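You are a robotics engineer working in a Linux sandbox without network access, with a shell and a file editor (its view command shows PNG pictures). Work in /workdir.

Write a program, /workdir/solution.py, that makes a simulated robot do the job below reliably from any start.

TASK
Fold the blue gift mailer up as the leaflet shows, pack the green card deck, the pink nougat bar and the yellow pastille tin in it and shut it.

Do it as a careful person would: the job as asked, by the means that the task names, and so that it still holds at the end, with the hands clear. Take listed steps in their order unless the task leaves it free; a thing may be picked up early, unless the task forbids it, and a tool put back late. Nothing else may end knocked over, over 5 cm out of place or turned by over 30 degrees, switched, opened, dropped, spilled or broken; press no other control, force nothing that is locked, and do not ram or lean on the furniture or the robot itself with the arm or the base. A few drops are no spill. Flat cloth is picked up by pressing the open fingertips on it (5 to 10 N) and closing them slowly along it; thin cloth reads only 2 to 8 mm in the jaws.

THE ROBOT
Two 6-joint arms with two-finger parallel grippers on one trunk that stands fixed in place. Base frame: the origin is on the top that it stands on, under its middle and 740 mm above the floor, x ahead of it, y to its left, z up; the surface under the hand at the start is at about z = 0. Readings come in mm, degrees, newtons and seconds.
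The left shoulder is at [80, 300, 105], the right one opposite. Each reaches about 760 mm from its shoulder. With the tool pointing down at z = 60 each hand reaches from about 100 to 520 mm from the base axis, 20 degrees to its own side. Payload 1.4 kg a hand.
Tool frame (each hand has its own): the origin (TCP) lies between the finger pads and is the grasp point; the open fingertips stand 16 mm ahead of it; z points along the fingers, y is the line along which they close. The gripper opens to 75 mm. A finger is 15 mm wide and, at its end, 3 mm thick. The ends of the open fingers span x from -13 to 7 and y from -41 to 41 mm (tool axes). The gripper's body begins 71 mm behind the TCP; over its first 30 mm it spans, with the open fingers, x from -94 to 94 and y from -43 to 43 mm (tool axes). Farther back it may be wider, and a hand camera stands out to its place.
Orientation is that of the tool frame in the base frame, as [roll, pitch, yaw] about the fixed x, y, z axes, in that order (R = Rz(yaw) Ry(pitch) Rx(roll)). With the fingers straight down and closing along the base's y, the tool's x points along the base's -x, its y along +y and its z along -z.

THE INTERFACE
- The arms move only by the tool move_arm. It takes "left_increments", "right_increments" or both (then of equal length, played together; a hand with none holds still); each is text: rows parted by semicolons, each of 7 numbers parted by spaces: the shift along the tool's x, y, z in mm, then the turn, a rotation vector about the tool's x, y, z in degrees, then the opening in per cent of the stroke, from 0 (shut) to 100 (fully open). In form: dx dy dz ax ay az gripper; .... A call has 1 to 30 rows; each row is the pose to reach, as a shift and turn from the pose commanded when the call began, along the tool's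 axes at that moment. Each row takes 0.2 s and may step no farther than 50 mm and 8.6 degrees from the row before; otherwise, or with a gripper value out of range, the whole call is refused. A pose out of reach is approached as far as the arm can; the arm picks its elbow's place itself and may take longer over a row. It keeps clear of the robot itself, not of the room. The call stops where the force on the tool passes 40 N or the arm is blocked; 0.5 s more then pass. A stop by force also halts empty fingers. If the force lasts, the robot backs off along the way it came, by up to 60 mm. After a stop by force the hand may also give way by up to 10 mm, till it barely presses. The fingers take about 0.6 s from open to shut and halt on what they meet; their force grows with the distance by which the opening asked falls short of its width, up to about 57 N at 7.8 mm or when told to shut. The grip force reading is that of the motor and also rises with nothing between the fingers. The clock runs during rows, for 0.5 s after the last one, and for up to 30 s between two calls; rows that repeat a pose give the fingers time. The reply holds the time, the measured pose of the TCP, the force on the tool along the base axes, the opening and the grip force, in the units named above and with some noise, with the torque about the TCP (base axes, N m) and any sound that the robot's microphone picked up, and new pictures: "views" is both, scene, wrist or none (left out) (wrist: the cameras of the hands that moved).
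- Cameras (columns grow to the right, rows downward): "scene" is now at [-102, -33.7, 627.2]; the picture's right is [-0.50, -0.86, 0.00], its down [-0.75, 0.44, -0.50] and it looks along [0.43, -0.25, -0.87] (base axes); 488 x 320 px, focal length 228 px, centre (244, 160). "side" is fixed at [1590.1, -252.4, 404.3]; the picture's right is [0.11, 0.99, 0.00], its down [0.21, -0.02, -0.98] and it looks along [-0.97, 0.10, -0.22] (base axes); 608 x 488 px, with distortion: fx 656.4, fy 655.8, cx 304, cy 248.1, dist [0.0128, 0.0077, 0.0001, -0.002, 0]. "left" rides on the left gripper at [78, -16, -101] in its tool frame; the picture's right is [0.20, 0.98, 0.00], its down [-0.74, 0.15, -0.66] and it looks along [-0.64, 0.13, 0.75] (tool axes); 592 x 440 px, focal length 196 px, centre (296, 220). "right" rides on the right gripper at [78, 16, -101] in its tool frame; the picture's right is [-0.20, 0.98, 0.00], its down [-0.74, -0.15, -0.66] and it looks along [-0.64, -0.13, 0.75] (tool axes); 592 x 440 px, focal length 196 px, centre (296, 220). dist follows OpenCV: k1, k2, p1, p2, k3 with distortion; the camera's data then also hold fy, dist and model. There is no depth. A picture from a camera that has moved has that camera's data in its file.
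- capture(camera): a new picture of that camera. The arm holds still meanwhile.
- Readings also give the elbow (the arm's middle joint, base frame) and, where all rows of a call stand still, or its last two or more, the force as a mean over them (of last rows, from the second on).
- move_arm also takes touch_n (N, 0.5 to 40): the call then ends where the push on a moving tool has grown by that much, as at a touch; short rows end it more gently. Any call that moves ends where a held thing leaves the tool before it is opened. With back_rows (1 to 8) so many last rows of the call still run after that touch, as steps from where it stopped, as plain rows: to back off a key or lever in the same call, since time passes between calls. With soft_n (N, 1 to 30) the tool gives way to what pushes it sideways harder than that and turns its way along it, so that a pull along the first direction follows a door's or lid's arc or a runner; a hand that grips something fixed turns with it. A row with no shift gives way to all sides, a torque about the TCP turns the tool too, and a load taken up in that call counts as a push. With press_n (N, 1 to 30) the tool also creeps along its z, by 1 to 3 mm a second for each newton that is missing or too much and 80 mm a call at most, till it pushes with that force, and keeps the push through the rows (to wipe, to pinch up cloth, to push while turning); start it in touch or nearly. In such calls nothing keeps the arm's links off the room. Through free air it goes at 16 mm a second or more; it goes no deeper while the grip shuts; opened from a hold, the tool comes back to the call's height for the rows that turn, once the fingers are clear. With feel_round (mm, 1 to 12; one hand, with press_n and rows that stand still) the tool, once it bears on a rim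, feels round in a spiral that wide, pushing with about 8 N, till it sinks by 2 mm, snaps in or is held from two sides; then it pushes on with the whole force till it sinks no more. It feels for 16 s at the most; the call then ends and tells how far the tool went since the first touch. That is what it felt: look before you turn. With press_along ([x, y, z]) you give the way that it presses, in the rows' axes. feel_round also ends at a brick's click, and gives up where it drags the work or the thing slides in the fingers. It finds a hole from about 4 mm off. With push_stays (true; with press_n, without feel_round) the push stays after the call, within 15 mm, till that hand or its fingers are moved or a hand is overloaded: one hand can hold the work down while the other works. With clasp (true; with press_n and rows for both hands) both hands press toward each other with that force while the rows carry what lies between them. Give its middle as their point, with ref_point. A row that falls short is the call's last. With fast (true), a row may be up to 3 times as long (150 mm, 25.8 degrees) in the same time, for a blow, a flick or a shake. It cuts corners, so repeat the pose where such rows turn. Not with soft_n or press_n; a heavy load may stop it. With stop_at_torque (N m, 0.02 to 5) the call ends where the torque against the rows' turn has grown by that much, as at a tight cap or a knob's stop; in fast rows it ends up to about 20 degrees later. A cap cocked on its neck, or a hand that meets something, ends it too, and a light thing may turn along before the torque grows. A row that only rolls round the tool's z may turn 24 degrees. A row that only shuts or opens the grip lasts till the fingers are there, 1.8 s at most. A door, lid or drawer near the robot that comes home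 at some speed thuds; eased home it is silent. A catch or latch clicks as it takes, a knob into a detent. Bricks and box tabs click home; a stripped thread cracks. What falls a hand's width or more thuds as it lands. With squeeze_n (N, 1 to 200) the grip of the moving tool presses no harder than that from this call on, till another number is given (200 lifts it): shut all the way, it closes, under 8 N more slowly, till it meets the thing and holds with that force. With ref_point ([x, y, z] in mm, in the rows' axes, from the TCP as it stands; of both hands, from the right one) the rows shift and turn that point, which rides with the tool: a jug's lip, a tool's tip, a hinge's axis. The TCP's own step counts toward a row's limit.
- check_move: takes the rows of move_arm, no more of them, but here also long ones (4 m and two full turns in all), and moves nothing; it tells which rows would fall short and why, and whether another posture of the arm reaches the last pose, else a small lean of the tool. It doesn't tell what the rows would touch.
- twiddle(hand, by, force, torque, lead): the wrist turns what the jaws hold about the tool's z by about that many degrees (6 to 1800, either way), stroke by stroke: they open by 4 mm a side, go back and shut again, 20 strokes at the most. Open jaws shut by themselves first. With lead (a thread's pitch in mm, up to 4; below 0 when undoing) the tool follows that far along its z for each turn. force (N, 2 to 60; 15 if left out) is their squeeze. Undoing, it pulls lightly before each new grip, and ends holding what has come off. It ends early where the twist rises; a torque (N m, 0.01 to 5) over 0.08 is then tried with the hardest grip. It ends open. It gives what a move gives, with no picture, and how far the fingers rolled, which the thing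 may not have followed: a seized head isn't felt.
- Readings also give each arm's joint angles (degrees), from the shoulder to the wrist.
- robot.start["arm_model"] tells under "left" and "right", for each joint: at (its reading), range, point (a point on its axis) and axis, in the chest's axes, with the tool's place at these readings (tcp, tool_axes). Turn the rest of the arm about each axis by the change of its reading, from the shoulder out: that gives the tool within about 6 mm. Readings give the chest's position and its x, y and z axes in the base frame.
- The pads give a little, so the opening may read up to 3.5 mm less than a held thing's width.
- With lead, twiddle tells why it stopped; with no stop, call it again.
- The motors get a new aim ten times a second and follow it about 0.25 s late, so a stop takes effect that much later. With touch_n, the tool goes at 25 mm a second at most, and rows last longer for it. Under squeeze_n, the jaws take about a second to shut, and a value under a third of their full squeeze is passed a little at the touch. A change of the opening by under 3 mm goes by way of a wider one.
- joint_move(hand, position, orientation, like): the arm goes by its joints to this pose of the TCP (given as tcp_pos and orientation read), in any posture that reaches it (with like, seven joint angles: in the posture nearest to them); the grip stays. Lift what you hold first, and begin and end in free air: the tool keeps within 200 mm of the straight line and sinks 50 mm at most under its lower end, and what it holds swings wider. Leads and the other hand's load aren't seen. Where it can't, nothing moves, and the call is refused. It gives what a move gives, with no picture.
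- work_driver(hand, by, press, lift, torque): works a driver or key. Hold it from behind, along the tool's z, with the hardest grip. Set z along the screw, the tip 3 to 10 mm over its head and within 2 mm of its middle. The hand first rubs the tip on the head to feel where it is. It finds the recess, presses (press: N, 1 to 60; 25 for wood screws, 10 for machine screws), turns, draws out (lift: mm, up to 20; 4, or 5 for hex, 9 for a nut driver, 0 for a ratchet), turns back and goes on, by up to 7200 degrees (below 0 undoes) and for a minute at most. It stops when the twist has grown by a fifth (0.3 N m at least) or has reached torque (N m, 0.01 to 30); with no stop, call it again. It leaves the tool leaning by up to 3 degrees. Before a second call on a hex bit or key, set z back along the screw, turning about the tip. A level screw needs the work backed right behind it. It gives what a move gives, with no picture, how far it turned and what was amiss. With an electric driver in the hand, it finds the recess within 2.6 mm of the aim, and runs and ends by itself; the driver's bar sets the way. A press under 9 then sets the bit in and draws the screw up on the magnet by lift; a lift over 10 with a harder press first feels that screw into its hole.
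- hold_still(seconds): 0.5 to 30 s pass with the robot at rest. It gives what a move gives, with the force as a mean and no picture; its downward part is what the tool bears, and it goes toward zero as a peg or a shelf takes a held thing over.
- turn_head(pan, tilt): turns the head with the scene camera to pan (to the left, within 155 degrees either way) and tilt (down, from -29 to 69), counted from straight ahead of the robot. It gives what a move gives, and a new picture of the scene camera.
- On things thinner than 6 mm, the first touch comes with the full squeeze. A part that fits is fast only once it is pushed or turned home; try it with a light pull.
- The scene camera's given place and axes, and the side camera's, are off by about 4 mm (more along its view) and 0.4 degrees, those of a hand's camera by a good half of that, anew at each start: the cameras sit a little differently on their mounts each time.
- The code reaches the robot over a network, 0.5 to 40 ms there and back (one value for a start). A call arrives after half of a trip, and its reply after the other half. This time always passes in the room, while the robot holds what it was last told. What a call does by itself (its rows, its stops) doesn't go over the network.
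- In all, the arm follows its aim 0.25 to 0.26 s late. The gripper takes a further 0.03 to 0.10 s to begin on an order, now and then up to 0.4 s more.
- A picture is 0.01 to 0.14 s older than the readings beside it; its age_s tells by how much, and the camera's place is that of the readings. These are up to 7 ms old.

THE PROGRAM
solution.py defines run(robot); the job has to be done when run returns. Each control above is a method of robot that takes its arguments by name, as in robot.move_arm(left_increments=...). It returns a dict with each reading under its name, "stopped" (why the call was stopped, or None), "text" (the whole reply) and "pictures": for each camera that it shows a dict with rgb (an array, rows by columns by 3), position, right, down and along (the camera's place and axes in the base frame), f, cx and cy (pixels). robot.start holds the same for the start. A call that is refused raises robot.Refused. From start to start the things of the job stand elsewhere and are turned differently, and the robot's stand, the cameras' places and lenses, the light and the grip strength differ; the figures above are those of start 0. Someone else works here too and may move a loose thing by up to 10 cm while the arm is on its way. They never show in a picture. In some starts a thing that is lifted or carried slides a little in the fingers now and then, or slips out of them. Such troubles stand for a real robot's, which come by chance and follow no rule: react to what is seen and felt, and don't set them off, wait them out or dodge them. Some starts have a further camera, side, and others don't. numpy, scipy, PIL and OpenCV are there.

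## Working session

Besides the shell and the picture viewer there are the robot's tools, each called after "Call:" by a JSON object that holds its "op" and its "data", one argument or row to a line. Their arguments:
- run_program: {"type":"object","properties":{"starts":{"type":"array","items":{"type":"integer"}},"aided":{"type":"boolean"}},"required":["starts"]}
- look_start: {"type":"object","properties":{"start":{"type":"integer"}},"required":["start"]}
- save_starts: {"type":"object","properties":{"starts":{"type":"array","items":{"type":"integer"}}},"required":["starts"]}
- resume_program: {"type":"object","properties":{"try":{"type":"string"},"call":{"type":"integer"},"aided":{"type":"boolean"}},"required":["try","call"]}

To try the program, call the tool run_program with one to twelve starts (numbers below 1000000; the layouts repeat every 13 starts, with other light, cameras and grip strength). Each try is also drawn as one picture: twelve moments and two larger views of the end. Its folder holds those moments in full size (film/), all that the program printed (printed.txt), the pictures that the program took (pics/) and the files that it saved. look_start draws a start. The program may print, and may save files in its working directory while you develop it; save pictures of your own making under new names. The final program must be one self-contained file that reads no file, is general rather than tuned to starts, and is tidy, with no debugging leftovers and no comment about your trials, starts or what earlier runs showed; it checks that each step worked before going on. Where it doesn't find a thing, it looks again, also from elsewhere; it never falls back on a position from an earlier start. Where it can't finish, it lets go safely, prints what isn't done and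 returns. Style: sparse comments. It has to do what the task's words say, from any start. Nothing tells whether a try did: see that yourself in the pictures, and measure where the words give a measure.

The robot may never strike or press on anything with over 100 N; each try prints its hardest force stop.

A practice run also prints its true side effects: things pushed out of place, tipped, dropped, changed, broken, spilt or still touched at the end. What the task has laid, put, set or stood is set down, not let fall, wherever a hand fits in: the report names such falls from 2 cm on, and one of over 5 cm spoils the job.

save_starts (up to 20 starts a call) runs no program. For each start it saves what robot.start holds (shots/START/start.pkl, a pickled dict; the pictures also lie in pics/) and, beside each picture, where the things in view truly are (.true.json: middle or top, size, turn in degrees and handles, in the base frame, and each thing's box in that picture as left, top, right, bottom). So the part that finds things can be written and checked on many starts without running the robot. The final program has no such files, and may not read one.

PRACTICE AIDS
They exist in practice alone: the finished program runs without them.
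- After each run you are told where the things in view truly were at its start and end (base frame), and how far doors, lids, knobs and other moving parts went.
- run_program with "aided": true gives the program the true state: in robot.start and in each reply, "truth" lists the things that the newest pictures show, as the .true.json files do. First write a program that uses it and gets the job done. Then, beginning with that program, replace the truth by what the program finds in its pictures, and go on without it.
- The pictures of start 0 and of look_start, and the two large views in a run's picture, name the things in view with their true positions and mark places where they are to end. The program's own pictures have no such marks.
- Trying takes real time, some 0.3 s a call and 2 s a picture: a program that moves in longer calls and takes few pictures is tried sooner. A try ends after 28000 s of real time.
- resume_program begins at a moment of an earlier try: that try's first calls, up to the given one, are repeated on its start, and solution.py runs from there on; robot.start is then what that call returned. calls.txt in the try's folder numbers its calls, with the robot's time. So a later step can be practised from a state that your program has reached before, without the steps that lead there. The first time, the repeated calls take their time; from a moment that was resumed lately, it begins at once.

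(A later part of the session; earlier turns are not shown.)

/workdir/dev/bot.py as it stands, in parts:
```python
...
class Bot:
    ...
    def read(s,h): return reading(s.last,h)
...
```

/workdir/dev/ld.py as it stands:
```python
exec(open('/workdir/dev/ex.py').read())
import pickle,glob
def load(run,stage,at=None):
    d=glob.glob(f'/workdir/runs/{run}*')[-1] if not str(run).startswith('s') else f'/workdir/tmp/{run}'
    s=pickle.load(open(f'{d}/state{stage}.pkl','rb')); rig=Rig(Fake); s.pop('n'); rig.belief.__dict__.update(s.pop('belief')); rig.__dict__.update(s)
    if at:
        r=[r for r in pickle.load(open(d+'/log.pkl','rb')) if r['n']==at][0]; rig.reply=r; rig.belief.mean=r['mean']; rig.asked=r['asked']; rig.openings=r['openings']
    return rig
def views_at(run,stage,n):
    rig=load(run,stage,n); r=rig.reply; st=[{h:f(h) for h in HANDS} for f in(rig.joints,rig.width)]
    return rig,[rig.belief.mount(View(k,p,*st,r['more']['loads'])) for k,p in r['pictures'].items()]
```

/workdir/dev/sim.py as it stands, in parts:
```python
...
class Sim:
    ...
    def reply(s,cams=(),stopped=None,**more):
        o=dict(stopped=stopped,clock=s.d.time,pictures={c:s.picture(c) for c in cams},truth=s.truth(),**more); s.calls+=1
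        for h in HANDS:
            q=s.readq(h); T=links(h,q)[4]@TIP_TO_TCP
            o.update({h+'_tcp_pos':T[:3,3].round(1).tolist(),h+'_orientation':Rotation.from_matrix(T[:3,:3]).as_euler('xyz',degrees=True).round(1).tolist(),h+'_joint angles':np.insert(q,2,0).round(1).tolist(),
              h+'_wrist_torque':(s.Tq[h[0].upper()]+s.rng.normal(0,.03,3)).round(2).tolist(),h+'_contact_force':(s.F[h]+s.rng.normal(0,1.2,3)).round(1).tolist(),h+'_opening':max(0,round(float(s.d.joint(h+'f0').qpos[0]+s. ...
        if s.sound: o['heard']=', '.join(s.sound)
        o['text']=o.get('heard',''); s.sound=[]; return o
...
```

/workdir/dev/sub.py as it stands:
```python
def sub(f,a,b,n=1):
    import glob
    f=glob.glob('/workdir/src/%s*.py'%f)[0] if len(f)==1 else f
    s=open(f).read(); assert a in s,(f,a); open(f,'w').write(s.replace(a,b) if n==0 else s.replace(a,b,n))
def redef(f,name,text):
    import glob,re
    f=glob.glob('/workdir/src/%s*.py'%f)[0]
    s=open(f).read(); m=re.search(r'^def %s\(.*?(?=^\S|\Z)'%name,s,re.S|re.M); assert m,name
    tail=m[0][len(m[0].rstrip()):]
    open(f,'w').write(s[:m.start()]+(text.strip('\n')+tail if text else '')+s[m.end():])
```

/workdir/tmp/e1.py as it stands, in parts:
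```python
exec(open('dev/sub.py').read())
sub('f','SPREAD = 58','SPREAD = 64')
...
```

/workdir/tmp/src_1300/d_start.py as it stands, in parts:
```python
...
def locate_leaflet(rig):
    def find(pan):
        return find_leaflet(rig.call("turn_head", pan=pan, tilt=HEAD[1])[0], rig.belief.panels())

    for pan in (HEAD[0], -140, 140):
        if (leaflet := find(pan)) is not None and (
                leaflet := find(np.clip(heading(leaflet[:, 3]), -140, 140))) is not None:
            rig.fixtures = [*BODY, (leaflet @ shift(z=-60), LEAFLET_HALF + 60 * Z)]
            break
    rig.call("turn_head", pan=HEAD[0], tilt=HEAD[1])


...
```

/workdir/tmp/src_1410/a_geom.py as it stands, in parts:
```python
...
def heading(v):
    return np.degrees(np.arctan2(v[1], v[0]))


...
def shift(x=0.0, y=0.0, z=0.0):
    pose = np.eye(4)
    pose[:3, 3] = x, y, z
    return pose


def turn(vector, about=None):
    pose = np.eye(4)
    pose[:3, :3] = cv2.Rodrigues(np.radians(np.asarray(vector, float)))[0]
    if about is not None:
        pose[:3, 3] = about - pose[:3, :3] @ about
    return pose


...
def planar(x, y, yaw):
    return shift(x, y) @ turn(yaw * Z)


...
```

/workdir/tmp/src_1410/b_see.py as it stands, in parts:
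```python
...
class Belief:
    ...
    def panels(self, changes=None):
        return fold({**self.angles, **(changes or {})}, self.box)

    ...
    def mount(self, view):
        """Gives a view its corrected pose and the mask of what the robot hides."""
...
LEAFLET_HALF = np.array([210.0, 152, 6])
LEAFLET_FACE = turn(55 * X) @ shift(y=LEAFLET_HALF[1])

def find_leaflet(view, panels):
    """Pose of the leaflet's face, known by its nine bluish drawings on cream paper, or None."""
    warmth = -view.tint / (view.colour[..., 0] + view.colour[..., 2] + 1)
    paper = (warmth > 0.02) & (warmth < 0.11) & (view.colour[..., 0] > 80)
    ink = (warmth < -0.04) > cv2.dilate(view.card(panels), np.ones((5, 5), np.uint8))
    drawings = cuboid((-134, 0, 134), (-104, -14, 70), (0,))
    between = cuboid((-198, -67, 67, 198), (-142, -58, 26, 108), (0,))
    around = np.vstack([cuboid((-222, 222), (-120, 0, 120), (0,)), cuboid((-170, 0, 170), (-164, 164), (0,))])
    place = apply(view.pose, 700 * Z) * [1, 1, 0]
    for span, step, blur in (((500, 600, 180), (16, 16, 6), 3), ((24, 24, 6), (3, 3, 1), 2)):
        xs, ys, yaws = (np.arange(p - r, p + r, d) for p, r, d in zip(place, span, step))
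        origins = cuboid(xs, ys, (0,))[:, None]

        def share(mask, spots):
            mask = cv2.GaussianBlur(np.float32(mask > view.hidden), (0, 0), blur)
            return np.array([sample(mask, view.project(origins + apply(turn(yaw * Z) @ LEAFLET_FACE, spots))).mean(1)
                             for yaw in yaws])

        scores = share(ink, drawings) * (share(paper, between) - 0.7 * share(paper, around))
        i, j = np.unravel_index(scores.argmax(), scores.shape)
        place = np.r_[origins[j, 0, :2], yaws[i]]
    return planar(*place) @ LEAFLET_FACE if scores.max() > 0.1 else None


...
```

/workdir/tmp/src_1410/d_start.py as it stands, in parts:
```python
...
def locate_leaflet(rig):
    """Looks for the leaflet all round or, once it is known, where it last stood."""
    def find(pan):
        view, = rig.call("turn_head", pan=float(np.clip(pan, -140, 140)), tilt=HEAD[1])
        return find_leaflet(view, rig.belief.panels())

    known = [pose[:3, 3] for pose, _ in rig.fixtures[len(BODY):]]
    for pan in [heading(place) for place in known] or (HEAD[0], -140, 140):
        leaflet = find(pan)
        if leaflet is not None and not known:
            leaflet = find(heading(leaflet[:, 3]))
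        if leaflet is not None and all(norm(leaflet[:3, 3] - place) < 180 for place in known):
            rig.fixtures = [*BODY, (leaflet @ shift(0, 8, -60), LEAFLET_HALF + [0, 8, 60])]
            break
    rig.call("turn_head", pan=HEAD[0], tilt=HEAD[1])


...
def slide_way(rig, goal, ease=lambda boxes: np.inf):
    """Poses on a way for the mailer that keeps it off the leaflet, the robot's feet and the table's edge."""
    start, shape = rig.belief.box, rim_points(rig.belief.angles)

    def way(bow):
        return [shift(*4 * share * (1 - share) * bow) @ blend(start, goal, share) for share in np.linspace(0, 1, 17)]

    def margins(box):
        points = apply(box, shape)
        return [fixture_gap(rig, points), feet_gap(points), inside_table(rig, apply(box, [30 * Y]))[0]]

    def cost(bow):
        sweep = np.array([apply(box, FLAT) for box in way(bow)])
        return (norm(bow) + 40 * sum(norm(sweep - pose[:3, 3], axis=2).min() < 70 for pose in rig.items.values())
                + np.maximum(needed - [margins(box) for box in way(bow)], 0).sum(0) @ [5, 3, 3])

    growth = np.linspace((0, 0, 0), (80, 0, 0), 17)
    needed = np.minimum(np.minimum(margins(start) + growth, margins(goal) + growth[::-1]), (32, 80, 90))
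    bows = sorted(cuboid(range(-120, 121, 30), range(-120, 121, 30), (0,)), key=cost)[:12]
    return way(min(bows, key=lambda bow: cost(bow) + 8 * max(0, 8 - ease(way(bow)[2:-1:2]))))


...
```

View /workdir/tmp/a.png

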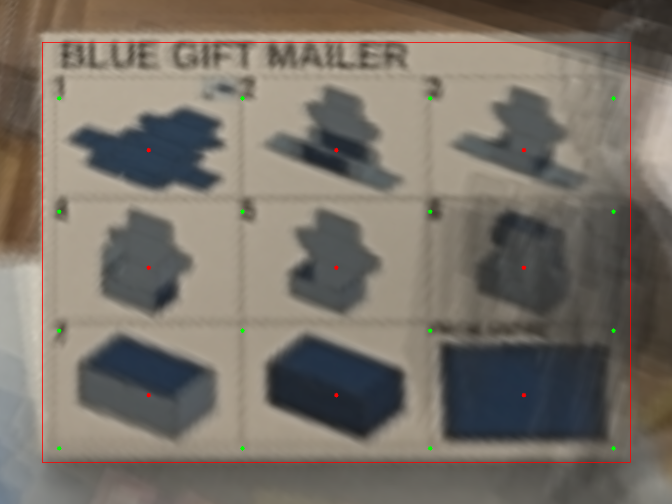

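```bash
cd /workdir; cat > tmp/e.py <<'E'
exec(open('dev/sub.py').read())
sub('b','turn(55 * X) @ shift(y=LEAFLET_HALF[1])','turn(62 * X) @ shift(y=LEAFLET_HALF[1])')
sub('b','(-104, -14, 70)','(-103, -12, 73)')
sub('b','(-142, -58, 26, 108)','(-142, -55, 32, 114)')
sub('d','(leaflet @ shift(0, 8, -60), LEAFLET_HALF + [0, 8, 60])','(leaflet @ shift(z=-60), LEAFLET_HALF + 60 * Z)')
sub('d','''+ np.maximum(needed - [margins(box) for box in way(bow)], 0).sum(0) @ [5, 3, 3])''','''+ sum(lack @ [5 + lack[0] / 2, 3, 3] for lack in np.maximum(needed - [*map(margins, way(bow))], 0)))''')
sub('d','np.linspace((0, 0, 0), (80, 0, 0), 17)','np.linspace((0, 0, 0), (60, 0, 0), 17)')
E
python tmp/e.py; cat > tmp/t.py <<'E'
exec(open('dev/ld.py').read())
np.set_printoptions(precision=1,suppress=True,linewidth=200)
for run in ['085_start%d'%s for s in (79,80,81,82,84,87,88,89)]:
    rig,vs=views_at(run,1,6); v=vs[0]
    t=[x for x in rig.reply['truth'] if 'leaflet' in x['name']][0]
    P=planar(*t['centre'][:2],t['yaw'])@shift(y=-96.5)@LEAFLET_FACE
    a=find_leaflet(v,rig.belief.panels())
    rig.belief.mean=load(run,1).belief.mean; v=rig.belief.mount(v)
    b=find_leaflet(v,rig.belief.panels())
    print(run,*[np.r_[(x-P)[:2,3],heading(x[:,0])-t['yaw']] for x in (a,b)])
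E
python tmp/t.py; awk '/== 6 /,0' runs/085_start82/out.txt | sed -n '43,75p' | cut -c1-190;  awk '/== 6 /,0' runs/085_start89/out.txt | awk '/brace_walls/,/RETRY/' | grep -v '^ *fit' | head -40 | cut -c1-190
```

```text
085_start79 [ 9.8  7.5 -1. ] [ 8.2  3.1 -2. ]
085_start80 [-3.2  8.1  0. ] [1.1 3.1 0. ]
085_start81 [7.1 2.1 1. ] [ 8.2 -0.4  1. ]
085_start82 [ 7.5 -3.6 -1. ] [ 6.  -2.7 -1. ]
085_start84 [-6. -2. -1.] [-3.  -1.3 -1. ]
085_start87 [-5.1  0.6  0. ] [-5.2  1.8 -1. ]
085_start88 [ 0.9 -0.3  0. ] [ 2.4 -0.4  0. ]
085_start89 [ 2.3 -4.9  0. ] [ 2.7 -1.1  0. ]
  m 263 t660 l d[ 12 -13  18] F[ 2 -3 11] o63.6 | 240 129 2 -102 0
  m 264 t661 l d[ 11 -14  19] F[ 1 -1 12] o63.4 | 240 129 2 -102 0 B90 lbe90
  m 265 t663 r d[ 0  1 -1] F[-1  1 -2] o33.6 | 240 129 2 -102 0
  fit 268 lrs 0.91 box [ 247.1  131.3 -101.3] err [7.1 2.3 0.7] z2 t0 F 89/88 B 91/91 lfe 103/94 lbe 92/90 rfe 95/96 rbe 91/89 rw 7/1 ro 16/20
  m 269 t664 l d[  7 -14  19] F[-1 -1 12] o69.4 | 240 129 2 -102 0 F85 lfe97 lbe88
> stand_side right True call 269 t664
 m 270 t670 r d[ 0 -1  0] F[0 0 1] o0.0 | 240 129 2 -102 0
 m 271 t671 l d[  5 -15  19] F[ 0  0 13] o69.4 | 240 129 2 -102 0 B92 lbe90
 m 272 t672 r d[ 0 -1  0] F[-2  0  1] o0.0 | 240 129 2 -102 0 ro23
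 m 273 t673 r d[ 0 -1 -1] F[0 0 0] o0.0 | 240 129 2 -102 0 ro29 rt0
 m 274 t674 r d[ 0 -1 -1] F[ 0 -1 -1] o0.0 | 240 129 2 -102 0 ro36 ri2
 m 275 t675 r d[ 0  0 -1] F[ 1  0 -1] o0.0 | 240 129 2 -102 0 ro43 rt3
 m 276 t676 r d[-1  0 -1] F[2 0 1] o10.0 | 240 129 2 -102 0 ro52 ri4
 m 277 t677 r d[-2 -1 -3] F[ 0 -2  1] o39.2 | 240 129 2 -102 0 ro62
 m 278 t678 l d[  4 -14  19] F[ 2 -2 14] o69.4 | 240 129 2 -102 0 F83
 m 279 t679 r d[-4 -1 -1] F[0 0 0] o67.6 | 238 133 12 -104 7 F76 lfe94 lbe105 lo7 ro66 rt-0 ri-2
 m 280 t680 l d[  6 -13  18] F[-2  2 12] o69.4 | 238 133 12 -104 7 lfe90
 m 281 t681 l d[  5 -12  17] F[-1  2 14] o69.6 | 238 133 12 -104 7 lfe85
 m 282 t681 l d[  5 -12  17] F[ 0  1 13] o69.6 | 238 133 13 -104 7 lfe81
 m 283 t682 r d[-2 -1 -3] F[-2 -3  0] o71.6 | 238 140 21 -106 12 F72 lbe102 lo12 ro70 rt-4 ri-5
 m 284 t683 l d[ 6 -8 13] F[0 2 8] o69.6 | 238 140 21 -106 12
 m 285 t684 l d[ 6 -8 12] F[0 2 8] o69.6 | 238 140 21 -106 12 F70 lfe76
 m 286 t684 l d[ 5 -7 12] F[0 2 8] o69.6 | 238 140 22 -106 13 F68 lfe74 lbe98 ri-4
 m 287 t686 r d[-1 -2 -3] F[ 0 -2  1] o71.6 | 242 237 11 -100 5 F66 B70 lfe88 lbe89 lo3 ro51 rt2 ri1
RETRY ['fold_side:2113', 'stand_side:2007', 'bear_evenly:1894'] the left hand slipped off the ears box [ 247.1  131.3 -101.3] err [   5.1 -105.7   -1.3] z11 t5 F 89/66 B 91/70 lfe 103/88 lbe
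> recover  call 287 t686
 m 288 t688 l d[ 0 -1 -1] F[-2  0 -1] o75.0 | 233 249 34 -105 37 B62 ro45
 m 289 t690 r d[1 0 0] F[ 1  2 -1] o74.6 | 234 248 34 -105 37 ro36
 > measure_afresh (..,..) call 289 t690
  fit 292 slr 0.12 box [ 248.2  122.6 -103.3] err [  14.2 -125.4    1.7] z34 t37 F 59/66 B 43/62 lfe 103/90 lbe 92/89 rfe 95/96 rbe 91/89 rw 7/-0 ro 85/36 rt 41/1 ri 71/1
  fit 292 slr 0.11 box [286.9 163.1 -93.3] err [ 52.9 -84.9  11.7] z34 t37 F 49/66 B 44/62 lfe 103/90 lbe 92/89 rfe 95/96 rbe 91/89 rw 7/-0 ro 90/36 rt 90/1 ri 90/1
  fit 292 slr 0.18 box [ 275.3  258.7 -119.1] err [ 41.3  10.7 -14.1] z34 t37 F 65/66 B 49/62 lfe 103/90 lbe 92/89 rfe 95/96 rbe 91/89 rw 7/-0 ro 62/36
  fit 292 slr 0.24 box [326.3 285.2 180.7] err [ 92.3  37.2 -74.3] z34 t37 F 71/66 B 45/62 lfe 103/90 lbe 92/89 rfe 95/96 rbe 91/89 rw 7/-0 ro 85/36 rt 15/1
 > brace_walls left call 264 t659
  m 265 t661 r d[1 0 0] F[ 0 -2 -2] o2.6 | 257 131 2 -98 0 F89
  > draw_back_wall left call 265 t661
   m 266 t666 l d[-1  0  0] F[0 0 0] o63.6 | 257 131 2 -98 0
   m 269 t669 l d[ 7 -7 10] F[1 1 6] o63.6 | 257 131 2 -98 0 B92 lbe93
   m 270 t670 l d[  9 -14  18] F[ 0  0 11] o63.6 | 257 131 2 -98 0
  m 271 t671 l d[ 10 -14  18] F[-2  0 14] o63.6 | 257 131 2 -98 0
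  m 272 t672 l d[  9 -14  18] F[-1  2 11] o63.6 | 258 131 2 -98 0
  m 273 t673 l d[  9 -14  19] F[2 0 9] o63.6 | 258 131 2 -98 0
  m 274 t674 l d[  9 -14  19] F[ 2  0 13] o63.6 | 258 131 2 -98 0
  m 275 t676 r d[ 0  0 -1] F[-1 -1 -2] o33.7 | 258 131 2 -98 0
  m 279 t677 l d[  6 -14  20] F[-2 -1 12] o68.4 | 258 131 2 -98 0 F85
> stand_side right True call 279 t677
 m 280 t682 r d[ 2 -1  2] F[1 0 0] o0.0 | 258 131 2 -98 0
 m 281 t682 l d[  5 -15  20] F[ 2  0 13] o68.4 | 258 131 2 -98 0
 m 282 t684 r d[0 0 1] F[-2 -1 -1] o0.0 | 258 131 2 -98 0
 m 283 t685 r d[ 0 -1  0] F[ 0  0 -2] o0.0 | 258 131 2 -98 0 ro34
 m 284 t686 r d[ 1 -1 -1] F[ 1  1 -1] o0.0 | 258 131 2 -98 0 ro40 rt2 ri2
 m 285 t686 r d[-1  0 -2] F[1 0 0] o0.0 | 258 131 2 -98 0 ro46
 m 286 t688 r d[ 0 -1 -1] F[1 0 2] o21.3 | 258 131 2 -98 0 ro56
 m 287 t689 r d[-2 -2 -3] F[ 0 -2  0] o46.2 | 257 131 5 -98 2 lbe97 lo2 ro63 rt4
 m 288 t689 l d[  5 -14  20] F[ 2  2 14] o68.4 | 258 131 5 -98 2 lfe94
 m 289 t690 r d[-1 -2 -4] F[ 0 -2  0] o71.1 | 255 135 13 -100 7 F76 lfe91 lbe111 lo7 ro67 rt-1 ri-2
 m 290 t691 l d[  7 -13  18] F[-1  0 12] o68.4 | 255 135 13 -100 7 lfe87
 m 291 t692 l d[  7 -13  19] F[-1  1 13] o68.4 | 255 135 13 -100 7 lfe82
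 m 292 t693 l d[  6 -13  19] F[ 0  1 13] o68.4 | 255 135 14 -100 7 lfe79
 m 293 t694 r d[-3 -2 -5] F[-2 -4  0] o71.1 | 253 138 20 -101 12 lbe118 lo12 ro72 rt-6 ri-8
 m 294 t694 l d[  6 -10  16] F[-2  1 12] o68.6 | 254 138 21 -101 12 F73 lfe78 lbe103
 m 295 t695 l d[  4 -10  15] F[ 1  2 13] o68.9 | 254 138 21 -101 12 lfe76 lbe101
 m 296 t696 r d[-1 -1 -2] F[0 0 0] o71.1 | 252 237 12 -95 6 F67 B66 lfe89 lbe89 lo4 ro51 rt1 ri-2
RETRY ['fold_side:2113', 'stand_side:2007', 'bear_evenly:1894'] the left hand slipped off the ears box [257.4 132.  -97.3] err [   5.4 -105.    -2.3] z12 t6 F 91/67 B 92/66 lfe 104/89 lbe 91
```

```bash
cd /workdir; awk '/== 6 /,0' runs/085_start77/out.txt | awk '/> roll_side/,0' | head -52 | cut -c1-200; for d in runs/08[45]_*; do awk '/> brace_walls/,/> stand_side|> roll_side/' $d/out.txt | grep ' fit' | tail -1 | sed 's/box.*t[0-9] //' | cut -c1-110; done
```

```text
> roll_side right True call 292 t638
 m 293 t640 r d[-2  1 -1] F[-1 -2  0] o65.2 | 250 34 2 -85 0 rt80
 m 294 t642 r d[-1  2  0] F[-1  0  1] o56.5 | 251 35 2 -85 0 lbe93 lo0 rt99 ri19
 m 295 t643 r d[0 3 1] F[ 0 -1  0] o33.5 | 251 35 2 -84 0 rfe94 ri52
 m 296 t644 r d[ 1 10  3] F[ 0 -1  2] o24.5 | 251 35 2 -84 0 rfe91 rbe90 ri64
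> lock_side right call 296 t644
 > bear_on_top right call 296 t644
  m 297 t646 r d[ 1 10  3] F[-1  0  4] o24.2 | 251 36 2 -84 0
  m 298 t648 r d[ 1 10  3] F[0 0 1] o29.2 | 251 36 2 -84 0
  m 299 t650 r d[1 9 1] F[ 0 -1  3] o23.8 | 251 35 2 -84 0 rt96 ri67
  m 300 t651 r d[1 8 1] F[0 2 1] o28.0 | 251 35 2 -84 0
  m 301 t654 r d[0 8 1] F[1 0 1] o22.5 | 251 35 2 -84 0 lfe98 rt91 ri74
  m 302 t655 r d[1 8 1] F[1 1 1] o26.5 | 251 35 2 -84 0
  m 303 t657 r d[1 8 1] F[ 0 -3  1] o20.8 | 251 35 2 -84 0 rt86 ri81
  m 304 t659 r d[0 6 0] F[1 2 1] o25.0 | 251 35 2 -84 0 rt87 ri79
  m 305 t661 r d[0 7 1] F[ 0 -2  2] o20.0 | 251 34 2 -84 0 rt83 ri85
  m 306 t662 r d[1 6 0] F[1 1 1] o25.0 | 251 34 2 -84 0 lfe96 rt85 ri82
  m 307 t663 r d[0 3 1] F[-1 -3  1] o22.8 | 251 34 2 -84 0
  m 308 t664 r d[4 8 3] F[1 2 2] o24.8 | 251 34 2 -84 0 rt87 ri80
  m 309 t665 r d[5 8 5] F[0 1 5] o25.0 | 251 34 2 -84 0
  m 310 t666 r d[5 8 6] F[-1  1 12] o25.2 | 251 34 2 -84 0
 < bear_on_top [ 274.  -53.   15. -174.]
 > seat_tabs right [ 274.  -53.   15. -174.] (12,18,23) call 310 t666
  m 311 t668 r d[4 9 5] F[ 1 -1 13] o24.0 | 251 34 2 -84 0 rt84 ri82
  m 312 t669 r d[5 9 5] F[-1  0  8] o29.0 | 251 34 2 -84 0 rt90 ri74
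  m 313 t673 r d[14 18 12] F[ 0 -3 20] o24.5 | 251 34 2 -84 0 rt84 ri82
  m 314 t675 r d[14 19 11] F[ 2  1 18] o29.5 | 251 34 2 -84 0 rt95 ri69
  m 315 t678 r d[18 21 14] F[ 1 -1 21] o25.5 | 251 34 2 -84 0 rt87 ri79
  m 316 t679 r d[19 22 14] F[ 1  1 22] o30.2 | 251 34 2 -84 0 rt94 ri69
  m 317 t682 r d[23 25 16] F[ 1  0 24] o26.5 | 251 34 2 -84 0 rt88 ri76
  m 318 t684 r d[23 25 15] F[ 2  2 22] o30.5 | 251 34 2 -84 0 rt91 ri72
 m 319 t686 r d[ 4 10  7] F[-1 -4 18] o26.2 | 251 34 2 -84 0 rt88 ri77
 > lift_brace left call 319 t686
  m 320 t689 l d[ 0 -1 -1] F[-1  0 -1] o68.5 | 251 34 2 -84 0 F84 B84 lfe90 lbe85
 > gauge front (66,94) left scene call 320 t689
  fit 322 ls 0.47 box [250.4  33.5 -84.1] err [-0.6 -0.5 -0.1] z2 t0 F 86/84 B 93/84 lfe 95/90 lbe 92/85 rfe 99/90 rbe 93/90 rw 5/-0 ro 90/90 rt 70/87 ri 105/78
  fit 322 ls 0.38 box [270.3  31.  -77.2] err [19.3 -3.   6.8] z2 t0 F 66/84 B 93/84 lfe 95/90 lbe 92/85 rfe 99/90 rbe 93/90 rw 5/-0 ro 90/90 rt 70/87 ri 105/78
  fit 322 ls 0.36 box [271.6  31.6 -77.7] err [20.6 -2.4  6.3] z2 t0 F 66/84 B 93/84 lfe 95/90 lbe 92/85 rfe 99/90 rbe 93/90 rw 5/-0 ro 91/90 rt 70/87 ri 105/78
  fit 322 ls 0.36 box [271.1  31.5 -77.9] err [20.1 -2.5  6.1] z2 t0 F 67/84 B 93/84 lfe 95/90 lbe 92/85 rfe 99/90 rbe 93/90 rw 5/-0 ro 91/90 rt 70/87 ri 105/78
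RETRY ['fold_side:2120', 'lock_side:2077', 'gauge:1122', 'check:1117'] the mailer is not as it should be box [248.4  28.6 -83.8] err [-2.6 -5.4  0.2] z2 t0 F 82/84 B 93/84 lfe 95/90 lbe 92/85 rfe 99/9
> recover  call 322 t689
 m 323 t693 l d[0 0 0] F[0 0 0] o74.5 | 251 34 2 -84 0 ri79
 m 324 t696 r d[ 1  0 -2] F[ 0 -1 -2] o40.8 | 222 13 69 -89 25 F82 B82 lo2 rfe89 ro88 rt79 ri67
 > measure_afresh (..,..) call 324 t696
  fit 327 slr 0.22 box [234.   30.  -86.3] err [12.  17.   2.7] z69 t25 F 72/82 B 79/82 lfe 95/90 lbe 92/85 lo 0/2 rfe 99/89 rbe 94/89 rw 5/-0 ro 92/88 rt 1/79 ri 1/67
  fit 327 slr 0.21 box [258.   38.6 -84.3] err [36.  25.6  4.7] z69 t25 F 64/82 B 82/82 lfe 95/90 lbe 92/85 lo 0/2 rfe 99/89 rbe 94/89 rw 5/-0 ro 71/88 rt 30/79 ri 5/67
  fit 327 slr 0.19 box [264.6  34.2 -79.2] err [42.6 21.2  9.8] z69 t25 F 60/82 B 81/82 lfe 95/90 lbe 92/85 lo 0/2 rfe 99/89 rbe 94/89 rw 5/-0 ro 79/88 rt 15/79 ri 2/67
  fit 327 slr 0.22 box [278.8  33.6 -75.2] err [56.8 20.6 13.8] z69 t25 F 52/82 B 82/82 lfe 95/90 lbe 92/85 lo 0/2 rfe 99/89 rbe 94/89 rw 5/-0 ro 79/88 rt 30/79 ri 5/67
 m 328 t708 l d[-1 -1 -1] F[0 1 0] o74.5 | 222 14 69 -89 25 L-1
 m 329 t710 l d[ 0  1 -1] F[ 0  0 -1] o74.5 | 222 14 69 -89 26
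 m 330 t713 r d[2 1 0] F[ 1 -1  1] o40.5 | 201 -132 52 -80 69 F78 B69 rbe87 ro51 rt56 ri46
 > measure_afresh (..,..) call 330 t713
  fit 262 lrs 0.88 F 82/90 B 92/92 lfe 93/95 lbe 88/88 rfe 91/94 rbe 93/88 rw 9/0 ro 25/25
  fit 362 slr 0.97 F 64/78 B 67/66 lfe 96/91 lbe 93/72 rfe 95/90 rbe 96/87 rw 4/0 ro 50/51 rt 45/38 ri 7/70
  fit 222 lrs 0.82 F 86/89 B 89/91 lfe 93/94 lbe 89/79 rfe 98/93 rbe 92/90 rw 5/1 ro 26/27
  fit 342 slr 0.96 F 64/75 B 65/66 lfe 104/97 lbe 93/89 rfe 92/89 rbe 95/86 rw 1/-3 ro 55/52 rt 30/40 ri 5/74
  fit 241 lrs 0.87 F 86/89 B 92/92 lfe 87/91 lbe 88/90 rfe 99/90 rbe 93/89 rw 10/0 ro 26/26
  fit 229 lrs 0.83 F 82/90 B 91/92 lfe 95/97 lbe 87/84 rfe 96/94 rbe 90/90 rw 11/1 ro 25/26
  fit 237 lrs 0.88 F 86/89 B 92/92 lfe 88/93 lbe 88/90 rfe 95/97 rbe 91/89 rw 9/1 ro 24/25
  fit 225 lrs 0.83 F 82/90 B 92/92 lfe 87/98 lbe 90/88 rfe 92/95 rbe 93/90 rw 9/1 ro 27/26
  fit 347 slr 0.97 F 72/78 B 70/70 lfe 98/92 lbe 89/79 rfe 95/90 rbe 95/88 rw 3/1 ro 55/50 rt 45/40 ri 7/66
  fit 269 lrs 0.78 F 90/89 B 91/92 lfe 94/91 lbe 95/85 rfe 93/98 rbe 93/89 rw 2/-4 ro 26/26
  fit 277 lrs 0.87 F 82/88 B 93/92 lfe 95/97 lbe 92/89 rfe 99/94 rbe 94/89 rw 5/0 ro 26/27
  fit 278 lrs 0.79 F 90/90 B 90/91 lfe 102/92 lbe 88/79 rfe 92/98 rbe 92/88 ro 17/17
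  fit 263 lrs 0.81 F 86/89 B 91/92 lfe 95/93 lbe 88/87 rfe 99/95 rbe 89/89 rw 10/0 ro 26/26
  fit 268 lrs 0.91 F 89/88 B 91/91 lfe 103/94 lbe 92/90 rfe 95/96 rbe 91/89 rw 7/1 ro 16/20
  fit 242 lrs 0.88 F 86/89 B 92/92 lfe 83/94 lbe 88/86 rfe 99/97 rbe 91/88 rw 7/1 ro 26/26
  fit 253 lrs 0.78 F 86/90 B 91/92 lfe 103/96 lbe 88/82 rfe 101/96 rbe 94/90 rw 6/1 ro 26/27
  fit 284 lrs 0.88 F 82/90 B 91/92 lfe 95/95 lbe 87/84 rfe 96/95 rbe 93/88 rw 8/1 ro 25/26
  fit 238 lrs 0.85 F 82/90 B 92/92 lfe 92/94 lbe 88/90 rfe 100/95 rbe 92/87 rw 10/1 ro 27/27
  fit 242 lrs 0.83 F 86/90 B 92/92 lfe 96/99 lbe 89/83 rfe 95/95 rbe 94/91 rw 10/1 ro 26/26
  fit 311 lrs 0.84 F 82/90 B 91/92 lfe 99/89 lbe 89/92 rfe 91/94 rbe 92/88 rw 10/0 ro 24/25
  fit 278 lrs 0.84 F 91/89 B 92/92 lfe 104/91 lbe 91/94 rfe 94/89 rbe 88/88 ro 26/26
```

```bash
cd /workdir; for d in runs/085_*; do python - $d <<'E'
import sys,re
L=open(sys.argv[1]+'/out.txt').read().split('\n')
for i,l in enumerate(L):
    if '> bear_on_top' in l:
        j=i
        while 'roll_side' not in L[j]: j-=1
        o=[]
        for k in range(j,len(L)):
            if '< bear_on_top' in L[k]: break
            if k==i: o.append('|')
            m=re.match(r' *m \d+ t\d+ (\w) d(\[.*?\]) F(\[.*?\]) o([\d.]+) \|(.*)',L[k])
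            if m and m[1]==l.split()[2][0] and (k<i and i-k<4 or k>i and (k-i)%2 and k-i<10): o.append('%s%s %s;'%(re.sub(' +',' ',m[2]),m[4],' '.join(re.findall(r'[lr][ti]\d+',m[5]))))
        print(sys.argv[1][-2:],l.split()[2][0],*o)
E
done | cut -c1-230
```

```text
77 r [0 3 1]33.5 ri52; [ 1 10 3]24.5 ri64; | [ 1 10 3]24.2 ; [1 9 1]23.8 rt96 ri67; [0 8 1]22.5 rt91 ri74; [1 8 1]20.8 rt86 ri81; [0 7 1]20.0 rt83 ri85;
79 r [0 5 3]37.7 ri48; [ 0 11 5]22.9 rt95 ri68; | [ 0 10 5]22.4 ri70; [-2 9 3]21.3 rt89 ri77; [-2 7 2]17.7 rt79 ri91; [-1 4 2]9.9 rt69 ri110; [-1 1 1]14.6 ;
79 l [ 2 -6 4]21.8 li75; | [ 1 -5 3]20.0 ; [ 1 -2 2]12.2 lt69 li106; [-1 0 1]8.8 ; [-1 1 1]12.7 ; [ 0 -1 2]12.7 ;
81 r [1 2 2]39.6 ri52; [2 7 2]28.0 rt96 ri67; | [1 7 2]22.2 rt90 ri76; [0 5 2]16.0 rt74 ri98; [0 1 2]8.8 rt70 ri110; [-1 0 0]12.8 ; [1 1 4]13.0 ;
81 l [ 1 -6 1]27.8 li69; | [ 1 -5 1]21.6 lt86 li79; [ 1 -3 1]16.0 lt73 li99; [1 1 0]8.8 lt69 li111; [0 0 0]13.8 ; [ 2 -3 4]14.0 ;
83 r [0 5 2]39.3 ri51; [ 1 10 1]23.1 ri72; | [2 8 1]20.3 rt85 ri82; [2 5 1]13.8 rt72 ri103; [0 3 0]8.6 rt70 ri110; [1 0 0]12.7 ; [2 4 4]12.7 ri108;
83 l [ 3 -6 2]22.9 li76; | [ 4 -1 2]8.8 lt70 li110; [2 0 1]13.8 ; [ 3 -2 4]13.8 ;
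84 r [1 3 2]41.5 ri44; [1 9 1]26.2 ri63; | [1 8 2]24.2 rt96 ri67; [0 7 1]21.8 rt89 ri77; [1 5 1]18.5 rt79 ri90; [1 1 1]9.0 rt70 ri110; [0 1 0]13.0 ;
84 l [ 0 -5 2]24.8 li67; | [ 0 -4 2]22.8 ; [ 0 -3 3]18.0 lt77 li93; [ 4 -8 3]12.8 lt78 li102;
85 r [1 7 3]45.1 ri40; [0 9 2]30.5 ri62; | [0 9 3]23.2 rt95 ri68; [-1 9 3]21.6 rt89 ri76; [-1 7 2]20.0 rt84 ri84; [-1 6 2]15.4 rt73 ri99; [-1 4 3]9.2 rt70 ri110;
85 l [ 1 -5 2]22.7 li76; | [2 1 2]8.9 lt70 li110; [1 0 1]13.8 ; [ 3 -1 4]13.8 ;
86 r [1 3 2]35.4 ri50; [1 9 3]23.5 rt97 ri66; | [1 9 3]23.2 ; [1 9 2]22.3 rt92 ri72; [0 8 1]21.2 rt87 ri79; [0 6 2]15.9 rt74 ri97; [2 2 1]9.0 rt73 ri107;
86 l [ 1 -5 2]22.6 li72; | [ 1 -6 2]22.0 li75; [ 0 -4 0]18.3 lt77 li92; [1 1 0]9.0 lt70 li110; [0 0 0]13.9 ; [ 1 -1 2]14.2 ;
87 r [1 4 2]45.0 ri41; [1 8 2]31.7 ri60; | [1 6 2]24.2 rt97 ri66; [0 6 2]22.4 rt90 ri74; [1 5 2]20.3 rt84 ri83; [1 4 2]17.9 rt77 ri93; [0 4 2]16.6 rt75 ri96;
87 l [ 1 -7 2]23.0 lt91 li73; | [ 2 -5 1]20.3 lt82 li85; [ 2 -4 2]15.8 lt73 li99; [1 0 1]8.8 lt70 li110; [0 0 0]13.8 ; [ 2 -3 5]13.9 ;
88 r [2 5 2]41.3 ri44; [ 2 10 2]25.2 ri64; | [ 2 10 2]24.1 rt96 ri67; [1 8 2]21.0 rt86 ri80; [2 5 2]16.1 rt75 ri97; [2 2 1]9.1 rt70 ri110; [1 0 0]14.0 ;
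88 l [ 1 -6 0]23.1 lt92 li73; | [ 2 -4 0]19.2 lt80 li89; [ 3 -1 1]11.2 lt69 li109; [3 0 1]8.8 li106; [1 1 0]13.6 ;
```

```bash
cd /workdir; sed -n '/^def grip_wings/,$p' src/g_shut.py; for s in 81 88; do awk '/== 14 /,0' runs/085_start$s/out.txt | sed 's/lfe.*lw/lw/;s/lo [0-9].*rw/rw/;s/ ro [0-9].*//' | head -42 | cut -c1-170; done
```

```text
def grip_wings(rig, hands, grip):
    """These hands grip their wings. Returns a function that gives a hand's pose for an angle of its wing."""
    belief = rig.belief

    def pose(hand, angle=None, spot=grip):
        angle = belief.angles[f"{hand} wing"] if angle is None else angle
        return belief.box @ mirrored(hand, on_wing(belief.angles, angle, spot))

    move_to_packing(rig, 4)
    for hand in sorted(HANDS, key=lambda hand: norm((rig.goal(hand) - belief.box)[:2, 3])):
        rig.travel(hand, pose(hand, spot=OVER_WING), 40)
    check(rig, *hands, "scene", moved=2)
    rig.move({hand: [*[Step(pose(hand, spot=spot), speed=80) for spot in (OVER_WING, WING_GRIP, grip)],
                     Step(opening=0, wait=0.6)] for hand in hands}, squeeze_n=40)
    if not all(grips_card(rig, hand) for hand in hands):
        raise Trouble("a hand missed its wing")
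    return pose


def on_tuck(angles, angle):
    return against(["tuck"], {**angles, "tuck": angle}, (-25, 281), tool((0, 0, 0), 180, 57, 250))


def fold_tuck(rig):
    """The right hand bends the tuck while the left one grips the lid together with its flat wing."""
    belief = rig.belief

    def pose(angle):
        return belief.box @ on_tuck(belief.angles, angle)

    held = grip_wings(rig, ["left"], LID_GRIP)
    belief.expect("left wing", 0, 2)
    start = belief.angles["tuck"]
    rig.travel("right", shift(*-20 * belief.panels()["tuck"][:3, 2]) @ pose(start), 0)
    check(rig, "right", moved=1)
    rig.go("right", *[Step(pose(angle), speed=80) for angle in np.linspace(start, TUCK_BEND, 9)], Step(wait=3),
           *[Step(pose(angle)) for angle in (100, 75, 50)], Step(shift(z=25) @ pose(50)))
    rig.go("left", Step(opening=20, wait=0.4), Step(held("left", 0, WING_GRIP)), Step(held("left", 0, OVER_WING), 40))
    belief.expect("lid", belief.angles["lid"], 4)
    gauge(rig, "tuck", (0, 100), "scene", *HANDS)


def fold_wings(rig):
    """Each hand turns its wing while the other one keeps the mailer in place."""
    belief, pose = rig.belief, grip_wings(rig, HANDS, WING_GRIP)
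    for hand in HANDS:
        rig.go(hand, *[Step(pose(hand, angle)) for angle in np.linspace(belief.angles[f"{hand} wing"], WING_BEND, 6)],
               Step(wait=3), *[Step(pose(hand, angle)) for angle in (78, 64, 50)])
    rig.move({hand: [Step(opening=30, wait=0.4), Step(pose(hand, 50, OVER_WING))] for hand in HANDS})
    belief.expect("lid", belief.angles["lid"], 3)
    check(rig, *HANDS, "scene", moved=4, spans=[span(f"{hand} wing", 0, 80) for hand in HANDS])


def guiding(back, lid, wing=106, spot=119, off=1):
    """The right hand with one fingertip on a spot of its wing and the other that far behind the lid."""
    panels = fold({"back": back, "lid": lid, "right wing": wing})
    return spanning(apply(panels["lid"], (60 + 2 * off, 224 - off, -2 - off)),
                    apply(panels["right wing"], (spot, 187, -1)), 158 + lid / 4, 50)


def lower_lid(rig):
    """Both hands hold the wings in while they lower the lid until the side walls keep them.

    The wings are first pushed at their very ends, since more force would slide the light mailer away."""
    belief = rig.belief

    def step(hand, *state):
        pose, opening = guiding(belief.angles["back"], *state)
        return Step(belief.box @ mirrored(hand, pose), min(opening, STROKE), 70)

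    def start(hand):
        return step(hand, belief.angles["lid"], min(50, belief.angles[f"{hand} wing"]) - 20, 138, 15)

    move_to_packing(rig, 4)
    for hand in HANDS:
        rig.travel(hand, *start(hand)[:2])
    check(rig, "scene", *HANDS, moved=2)
    lid = belief.angles["lid"]
    states = [*[(lid, wing, 138, 8) for wing in (45, 60, 75, 90, 100)], *zip(np.linspace(lid, LOWERED, 6))]
    rig.move({hand: [start(hand), *[step(hand, *state) for state in states], Step(wait=3)] for hand in HANDS})
    ends = {hand: step(hand, LOWERED - 22, 60, 125, 14) for hand in HANDS}
    rig.move({hand: [step(hand, LOWERED, 80), end, Step(shift(z=30) @ end.goal)] for hand, end in ends.items()})
    for hand in HANDS:
        belief.expect(f"{hand} wing", 88, 1)
    belief.expect("back", 91, 1)
    gauge(rig, "lid", (0, 60), "scene", *HANDS)


def cornering(angles, lid, tuck):
    """The right hand with a fingertip on either side of the crease between lid and tuck."""
    panels = fold({**angles, "lid": lid, "tuck": tuck})
    return apply(panels["lid"], (8, 193, 0)), apply(panels["tuck"], (8, 271, 0))


def lid_span(wings=(88,)):
    """The ways in which the lid may stand once its flaps are folded."""
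    return [{"left wing": left, "right wing": right, "tuck": np.interp(lid, (60, 72), (65, 90)), "lid": lid}
            for left, right, lid in itertools.product(wings, wings, range(0, 93, 4)) if lid < 40 or left == right == 88]


def view_profile(rig, guesses):
    """Measures the lid from low down on both sides, where it shows against the room."""
    for hand in HANDS[::-1]:
        room = rig.room(hand, STROKE)
        poses = [rig.belief.box @ mirrored(hand, turn(bearing * Z) @ tool((190, 0, 35), 180, lean, 180))
                 for lean in (30, 10) for bearing in (0, 15, -15, 30)]
        rig.travel(hand, rig.best(poses, lambda pose: rig.ease(hand, [pose], room))[1], STROKE)
    check(rig, *HANDS, "scene", moved=4, spans=[guesses])


def shut_lid(rig):
    """Pinches the tuck in so that it passes behind the front wall, then pushes the lid home."""
    belief = rig.belief

    def step(rear, front, speed=50):
        pose, opening = spanning(front, rear, 180, 28)
        return Step(belief.box @ pose, opening, speed)

    def pressing(lid):
        rear = cornering(belief.angles, lid, 90)[0]
        return step(rear, rear - [0, 72, 0])

    def start():
        return step(*cornering(belief.angles, belief.angles["lid"], belief.angles["tuck"]))

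    rig.travel("left", REST)
    rig.travel("right", start().goal @ shift(z=-45), STROKE)
    check(rig, "scene", "right", moved=1)
    level, lid = 180 - belief.angles["back"], belief.angles["lid"]
    states = [*np.linspace((lid, belief.angles["tuck"]), (level - 46, 124), 5)[1:], (level - 36, 124), (level - 28, 118)]
    rig.go("right", Step(start().goal, speed=60), *[step(*cornering(belief.angles, *state)) for state in states],
           squeeze_n=10)
    rig.go("right", *[pressing(level - gap) for gap in (24, 16, 8, -2)], Step(wait=4))
    rig.go("right", Step(shift(z=12) @ rig.goal("right"), speed=20), Step(shift(z=70) @ rig.goal("right")))
    view_profile(rig, lid_span())
== 14 lead the wings in
> move_to_packing 4 call 449 t938
m 450 t943 l d[0 0 1] F[-2  1 -1] o65.2 | 253 5 2 -97 0
m 451 t948 r d[0 0 0] F[-2  0 -2] o64.2 | 253 5 2 -97 0
fit 454 slr 0.77 box [257.1   9.  -96.6] err [4.1 4.  0.4] z2 t0 F 84/84 B 89/86 L -4/1 T 60/58 lw 51/52 rw 48/48
fit 454 slr 0.88 box [256.8   9.  -96.7] err [3.8 4.  0.3] z2 t0 F 84/84 B 89/86 L -4/1 T 60/58 lw 51/52 rw 48/48
m 455 t956 l d[1 0 1] F[0 0 2] o55.6 r d[2 0 1] F[-1  0  0] o55.8 | 256 8 2 -97 0 L20 lw111 rw106
m 456 t962 l d[1 1 1] F[-1  2  0] o55.4 r d[1 0 1] F[-2 -1  1] o55.6 | 256 7 2 -98 0 L53 lw109
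m 457 t967 l d[0 1 0] F[ 0  0 -1] o61.4 r d[-1  1 -1] F[-1  0 -2] o61.6 | 256 7 2 -98 0 L36 lw88 rw88
> gauge lid (0,60) scene left right call 457 t967
 fit 460 slr 0.97 box [257.8  11.1 -97.9] err [1.8 4.1 0.1] z2 t0 F 84/84 B 92/86 L 36/36 T 60/58 lw 88/88 rw 88/88
< gauge 35.5
== done 14 call 460 t967 cpu2
== 15 shut the lid
m 461 t970 l d[ 0  0 -1] F[ 1 -1 -1] o61.4 | 256 7 2 -98 0 B91
m 462 t974 r d[-1  1  0] F[-1 -2 -1] o74.8 | 256 7 2 -98 0
fit 464 sr 0.78 box [258.5  11.  -98.1] err [ 2.5  4.  -0.1] z2 t0 F 84/84 B 92/91 L 35/36 T 59/58 lw 88/88 rw 88/88
fit 464 sr 0.84 box [259.2  11.4 -97.7] err [3.2 4.4 0.3] z2 t0 F 83/84 B 92/91 L 35/36 T 59/58 lw 88/88 rw 88/88
m 465 t980 r d[0 5 3] F[-1  1  3] o43.2 | 274 5 2 -99 0 L67 T84
m 466 t987 r d[8 3 6] F[ 0 -2 10] o72.2 | 274 5 2 -99 0 L86 T26
m 467 t988 r d[8 3 6] F[ 0 -2 10] o72.2 | 274 5 2 -99 0
m 468 t990 r d[1 0 0] F[-1 -2 -1] o72.2 | 274 5 2 -99 0 L60 T44
> view_profile .. call 468 t990
 m 469 t993 r d[1 1 1] F[-1  0  0] o75.0 | 274 5 2 -99 0
 m 470 t998 l d[0 1 1] F[ 0 -1  0] o75.0 | 274 5 2 -99 0
 fit 473 lrs 0.62 box [266.7  10.3 -97.6] err [-7.3  5.3  1.4] z2 t0 F 84/84 B 92/91 L 31/60 T 65/44 lw 88/89 rw 88/89
 fit 473 lrs 0.98 box [ 280.3    9.1 -100. ] err [ 6.3  4.1 -1. ] z2 t0 F 83/84 B 93/91 L 60/60 T 64/44 lw 88/89 rw 88/89
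m 474 t1004 l d[1 1 1] F[-2  1 -2] o75.0 | 274 5 2 -99 0
m 475 t1005 r d[-1  0  0] F[ 0 -1  1] o75.0 | 274 5 2 -99 0
fit 477 sr 0.81 box [279.6   8.5 -99.7] err [ 5.6  3.5 -0.7] z2 t0 F 84/84 B 93/91 L 59/60 T 63/44 lw 88/89 rw 88/89
m 478 t1009 r d[0 1 1] F[-1 -2  0] o42.2 | 305 4 2 -97 0 L72 T64
m 479 t1016 r d[6 1 5] F[ 0 -1 10] o71.6 | 304 5 2 -97 0 L87 T15
m 480 t1017 r d[6 1 5] F[ 0 -1 10] o71.6 | 305 5 2 -97 0
m 481 t1019 r d[0 0 0] F[-1 -1 -3] o71.6 | 304 4 2 -97 0 L62 T33
> view_profile .. call 481 t1019
 m 482 t1021 r d[0 0 1] F[0 1 1] o74.8 | 304 4 2 -97 0
 m 483 t1025 l d[0 2 1] F[-2  0  0] o75.0 | 304 4 2 -97 0
 fit 486 lrs 0.52 box [283.5  10.5 -98.7] err [-20.5   6.5  -1.7] z2 t0 F 84/84 B 93/91 L 25/62 T 65/33 lw 88/89 rw 88/89
 fit 486 lrs 0.96 box [ 310.7    7.7 -100. ] err [ 6.7  3.7 -3. ] z2 t0 F 83/84 B 93/91 L 54/62 T 65/33 lw 88/89 rw 88/89
m 487 t1030 l d[0 0 0] F[1 0 0] o75.0 | 304 4 2 -97 0
m 488 t1033 r d[0 1 2] F[ 0 -1  0] o74.8 | 304 4 2 -97 0
fit 490 sr 0.71 box [310.1   8.9 -99.1] err [ 6.1  4.9 -2.1] z2 t0 F 83/84 B 93/91 L 53/62 T 64/33 lw 87/89 rw 88/89
== 14 lead the wings in
> move_to_packing 4 call 490 t1054
m 491 t1060 l d[2 2 2] F[-3  0 -1] o64.4 | 247 3 2 -95 0
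m 492 t1064 r d[ 2 -2  0] F[-2  1 -1] o64.4 | 247 3 2 -95 0
fit 495 slr 0.80 box [253.4   3.8 -94.8] err [6.4 0.8 0.2] z2 t0 F 83/84 B 87/85 L -2/2 T 60/58 lw 53/52 rw 49/48
m 496 t1072 l d[1 0 1] F[-2  0  2] o56.0 r d[1 1 3] F[ 0 -1  3] o55.6 | 249 3 2 -95 0 L22 lw106 rw111
m 497 t1077 l d[ 0 -1  1] F[-2  1  0] o56.0 r d[1 0 1] F[-2 -1  2] o55.6 | 249 2 2 -96 0 L51
m 498 t1081 l d[-1  1  0] F[-1  0 -1] o60.9 r d[1 0 2] F[ 0  1 -3] o61.6 | 249 2 2 -96 0 L34 lw88 rw88
> gauge lid (0,60) scene left right call 498 t1081
 fit 501 slr 0.97 box [253.6   3.  -95. ] err [4.6 1.  1. ] z2 t0 F 83/84 B 91/85 L 34/34 T 60/58 lw 88/88 rw 88/88
< gauge 34.3
== done 14 call 501 t1081 cpu1
== 15 shut the lid
m 502 t1085 l d[1 1 2] F[0 0 0] o60.9 | 249 2 2 -96 0 B91
m 503 t1089 r d[-1  1  0] F[-2 -1 -2] o74.5 | 249 2 2 -96 0
fit 505 sr 0.86 box [254.    2.7 -95.5] err [5.  0.7 0.5] z2 t0 F 83/84 B 92/91 L 33/34 T 60/58 lw 88/88 rw 88/88
m 506 t1094 r d[ 8  9 17] F[-5 -4 15] o43.4 | 268 7 2 -94 0 L54 T98
m 507 t1101 r d[8 3 6] F[ 0 -2 10] o71.8 | 268 6 2 -94 0 L86 T25
m 508 t1102 r d[8 3 6] F[ 0 -1 11] o72.1 | 268 6 2 -94 0
m 509 t1104 r d[ 1 -2  0] F[-1 -1 -1] o72.1 | 267 6 2 -94 0 L60 T43
> view_profile .. call 509 t1104
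 m 510 t1107 r d[-2 -4 -2] F[1 0 0] o74.9 | 267 6 2 -94 0
 m 511 t1112 l d[-1  2 -2] F[2 0 0] o74.9 | 267 6 2 -94 0
 fit 514 lrs 0.79 box [266.5   5.1 -95. ] err [-0.5 -0.9 -1. ] z2 t0 F 83/84 B 93/91 L 34/60 T 65/43 lw 87/89 rw 88/89
m 515 t1116 l d[ 0  0 -1] F[ 1 -1  0] o74.9 | 267 6 2 -94 0
m 516 t1119 r d[-2 -2 -1] F[-4 -1 -2] o74.9 | 267 6 2 -94 0
fit 518 sr 0.72 box [271.8   5.4 -94.7] err [ 4.8 -0.6 -0.7] z2 t0 F 83/84 B 93/91 L 38/60 T 64/43 lw 86/89 rw 88/89
fit 518 sr 0.83 box [273.1   4.6 -94.3] err [ 6.1 -1.4 -0.3] z2 t0 F 83/84 B 93/91 L 51/60 T 53/43 lw 84/89 rw 88/89
m 519 t1124 r d[-1  1 -1] F[0 2 2] o42.7 | 289 6 2 -95 0 L76 T67
m 520 t1131 r d[6 1 5] F[-1 -2 10] o71.8 | 289 6 2 -95 0 L87 T18
m 521 t1132 r d[7 1 5] F[-2 -2 10] o71.8 | 289 6 2 -95 0
m 522 t1134 r d[ 1  0 -1] F[-1 -1 -2] o71.8 | 289 6 2 -95 0 L62 T37
> view_profile .. call 522 t1134
 m 523 t1136 r d[ 0 -2 -2] F[1 1 1] o74.9 | 289 6 2 -95 0
 m 524 t1141 l d[0 0 1] F[-1  0  1] o74.9 | 289 6 2 -95 0
 fit 527 lrs 0.73 box [284.6   6.1 -93.4] err [-4.4  0.1  1.6] z2 t0 F 83/84 B 93/91 L 31/62 T 65/37 lw 86/89 rw 88/89
 fit 527 lrs 0.96 box [297.6   6.8 -95.3] err [ 8.6  0.8 -0.3] z2 t0 F 83/84 B 93/91 L 60/62 T 64/37 lw 88/89 rw 88/89
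m 528 t1146 l d[2 0 0] F[0 0 1] o74.9 | 289 6 2 -95 0
m 529 t1148 r d[-1  0  0] F[-1 -1 -1] o74.9 | 289 6 2 -95 0
fit 531 sr 0.80 box [297.2   7.2 -94.8] err [8.2 1.2 0.2] z2 t0 F 83/84 B 93/91 L 60/62 T 65/37 lw 88/89 rw 88/89
m 532 t1152 r d[-2  2  1] F[2 2 3] o42.7 | 315 7 2 -98 0 L77 T58
m 533 t1158 r d[5 1 5] F[ 1 -3 10] o71.8 | 315 7 2 -98 0 L87 T14
```

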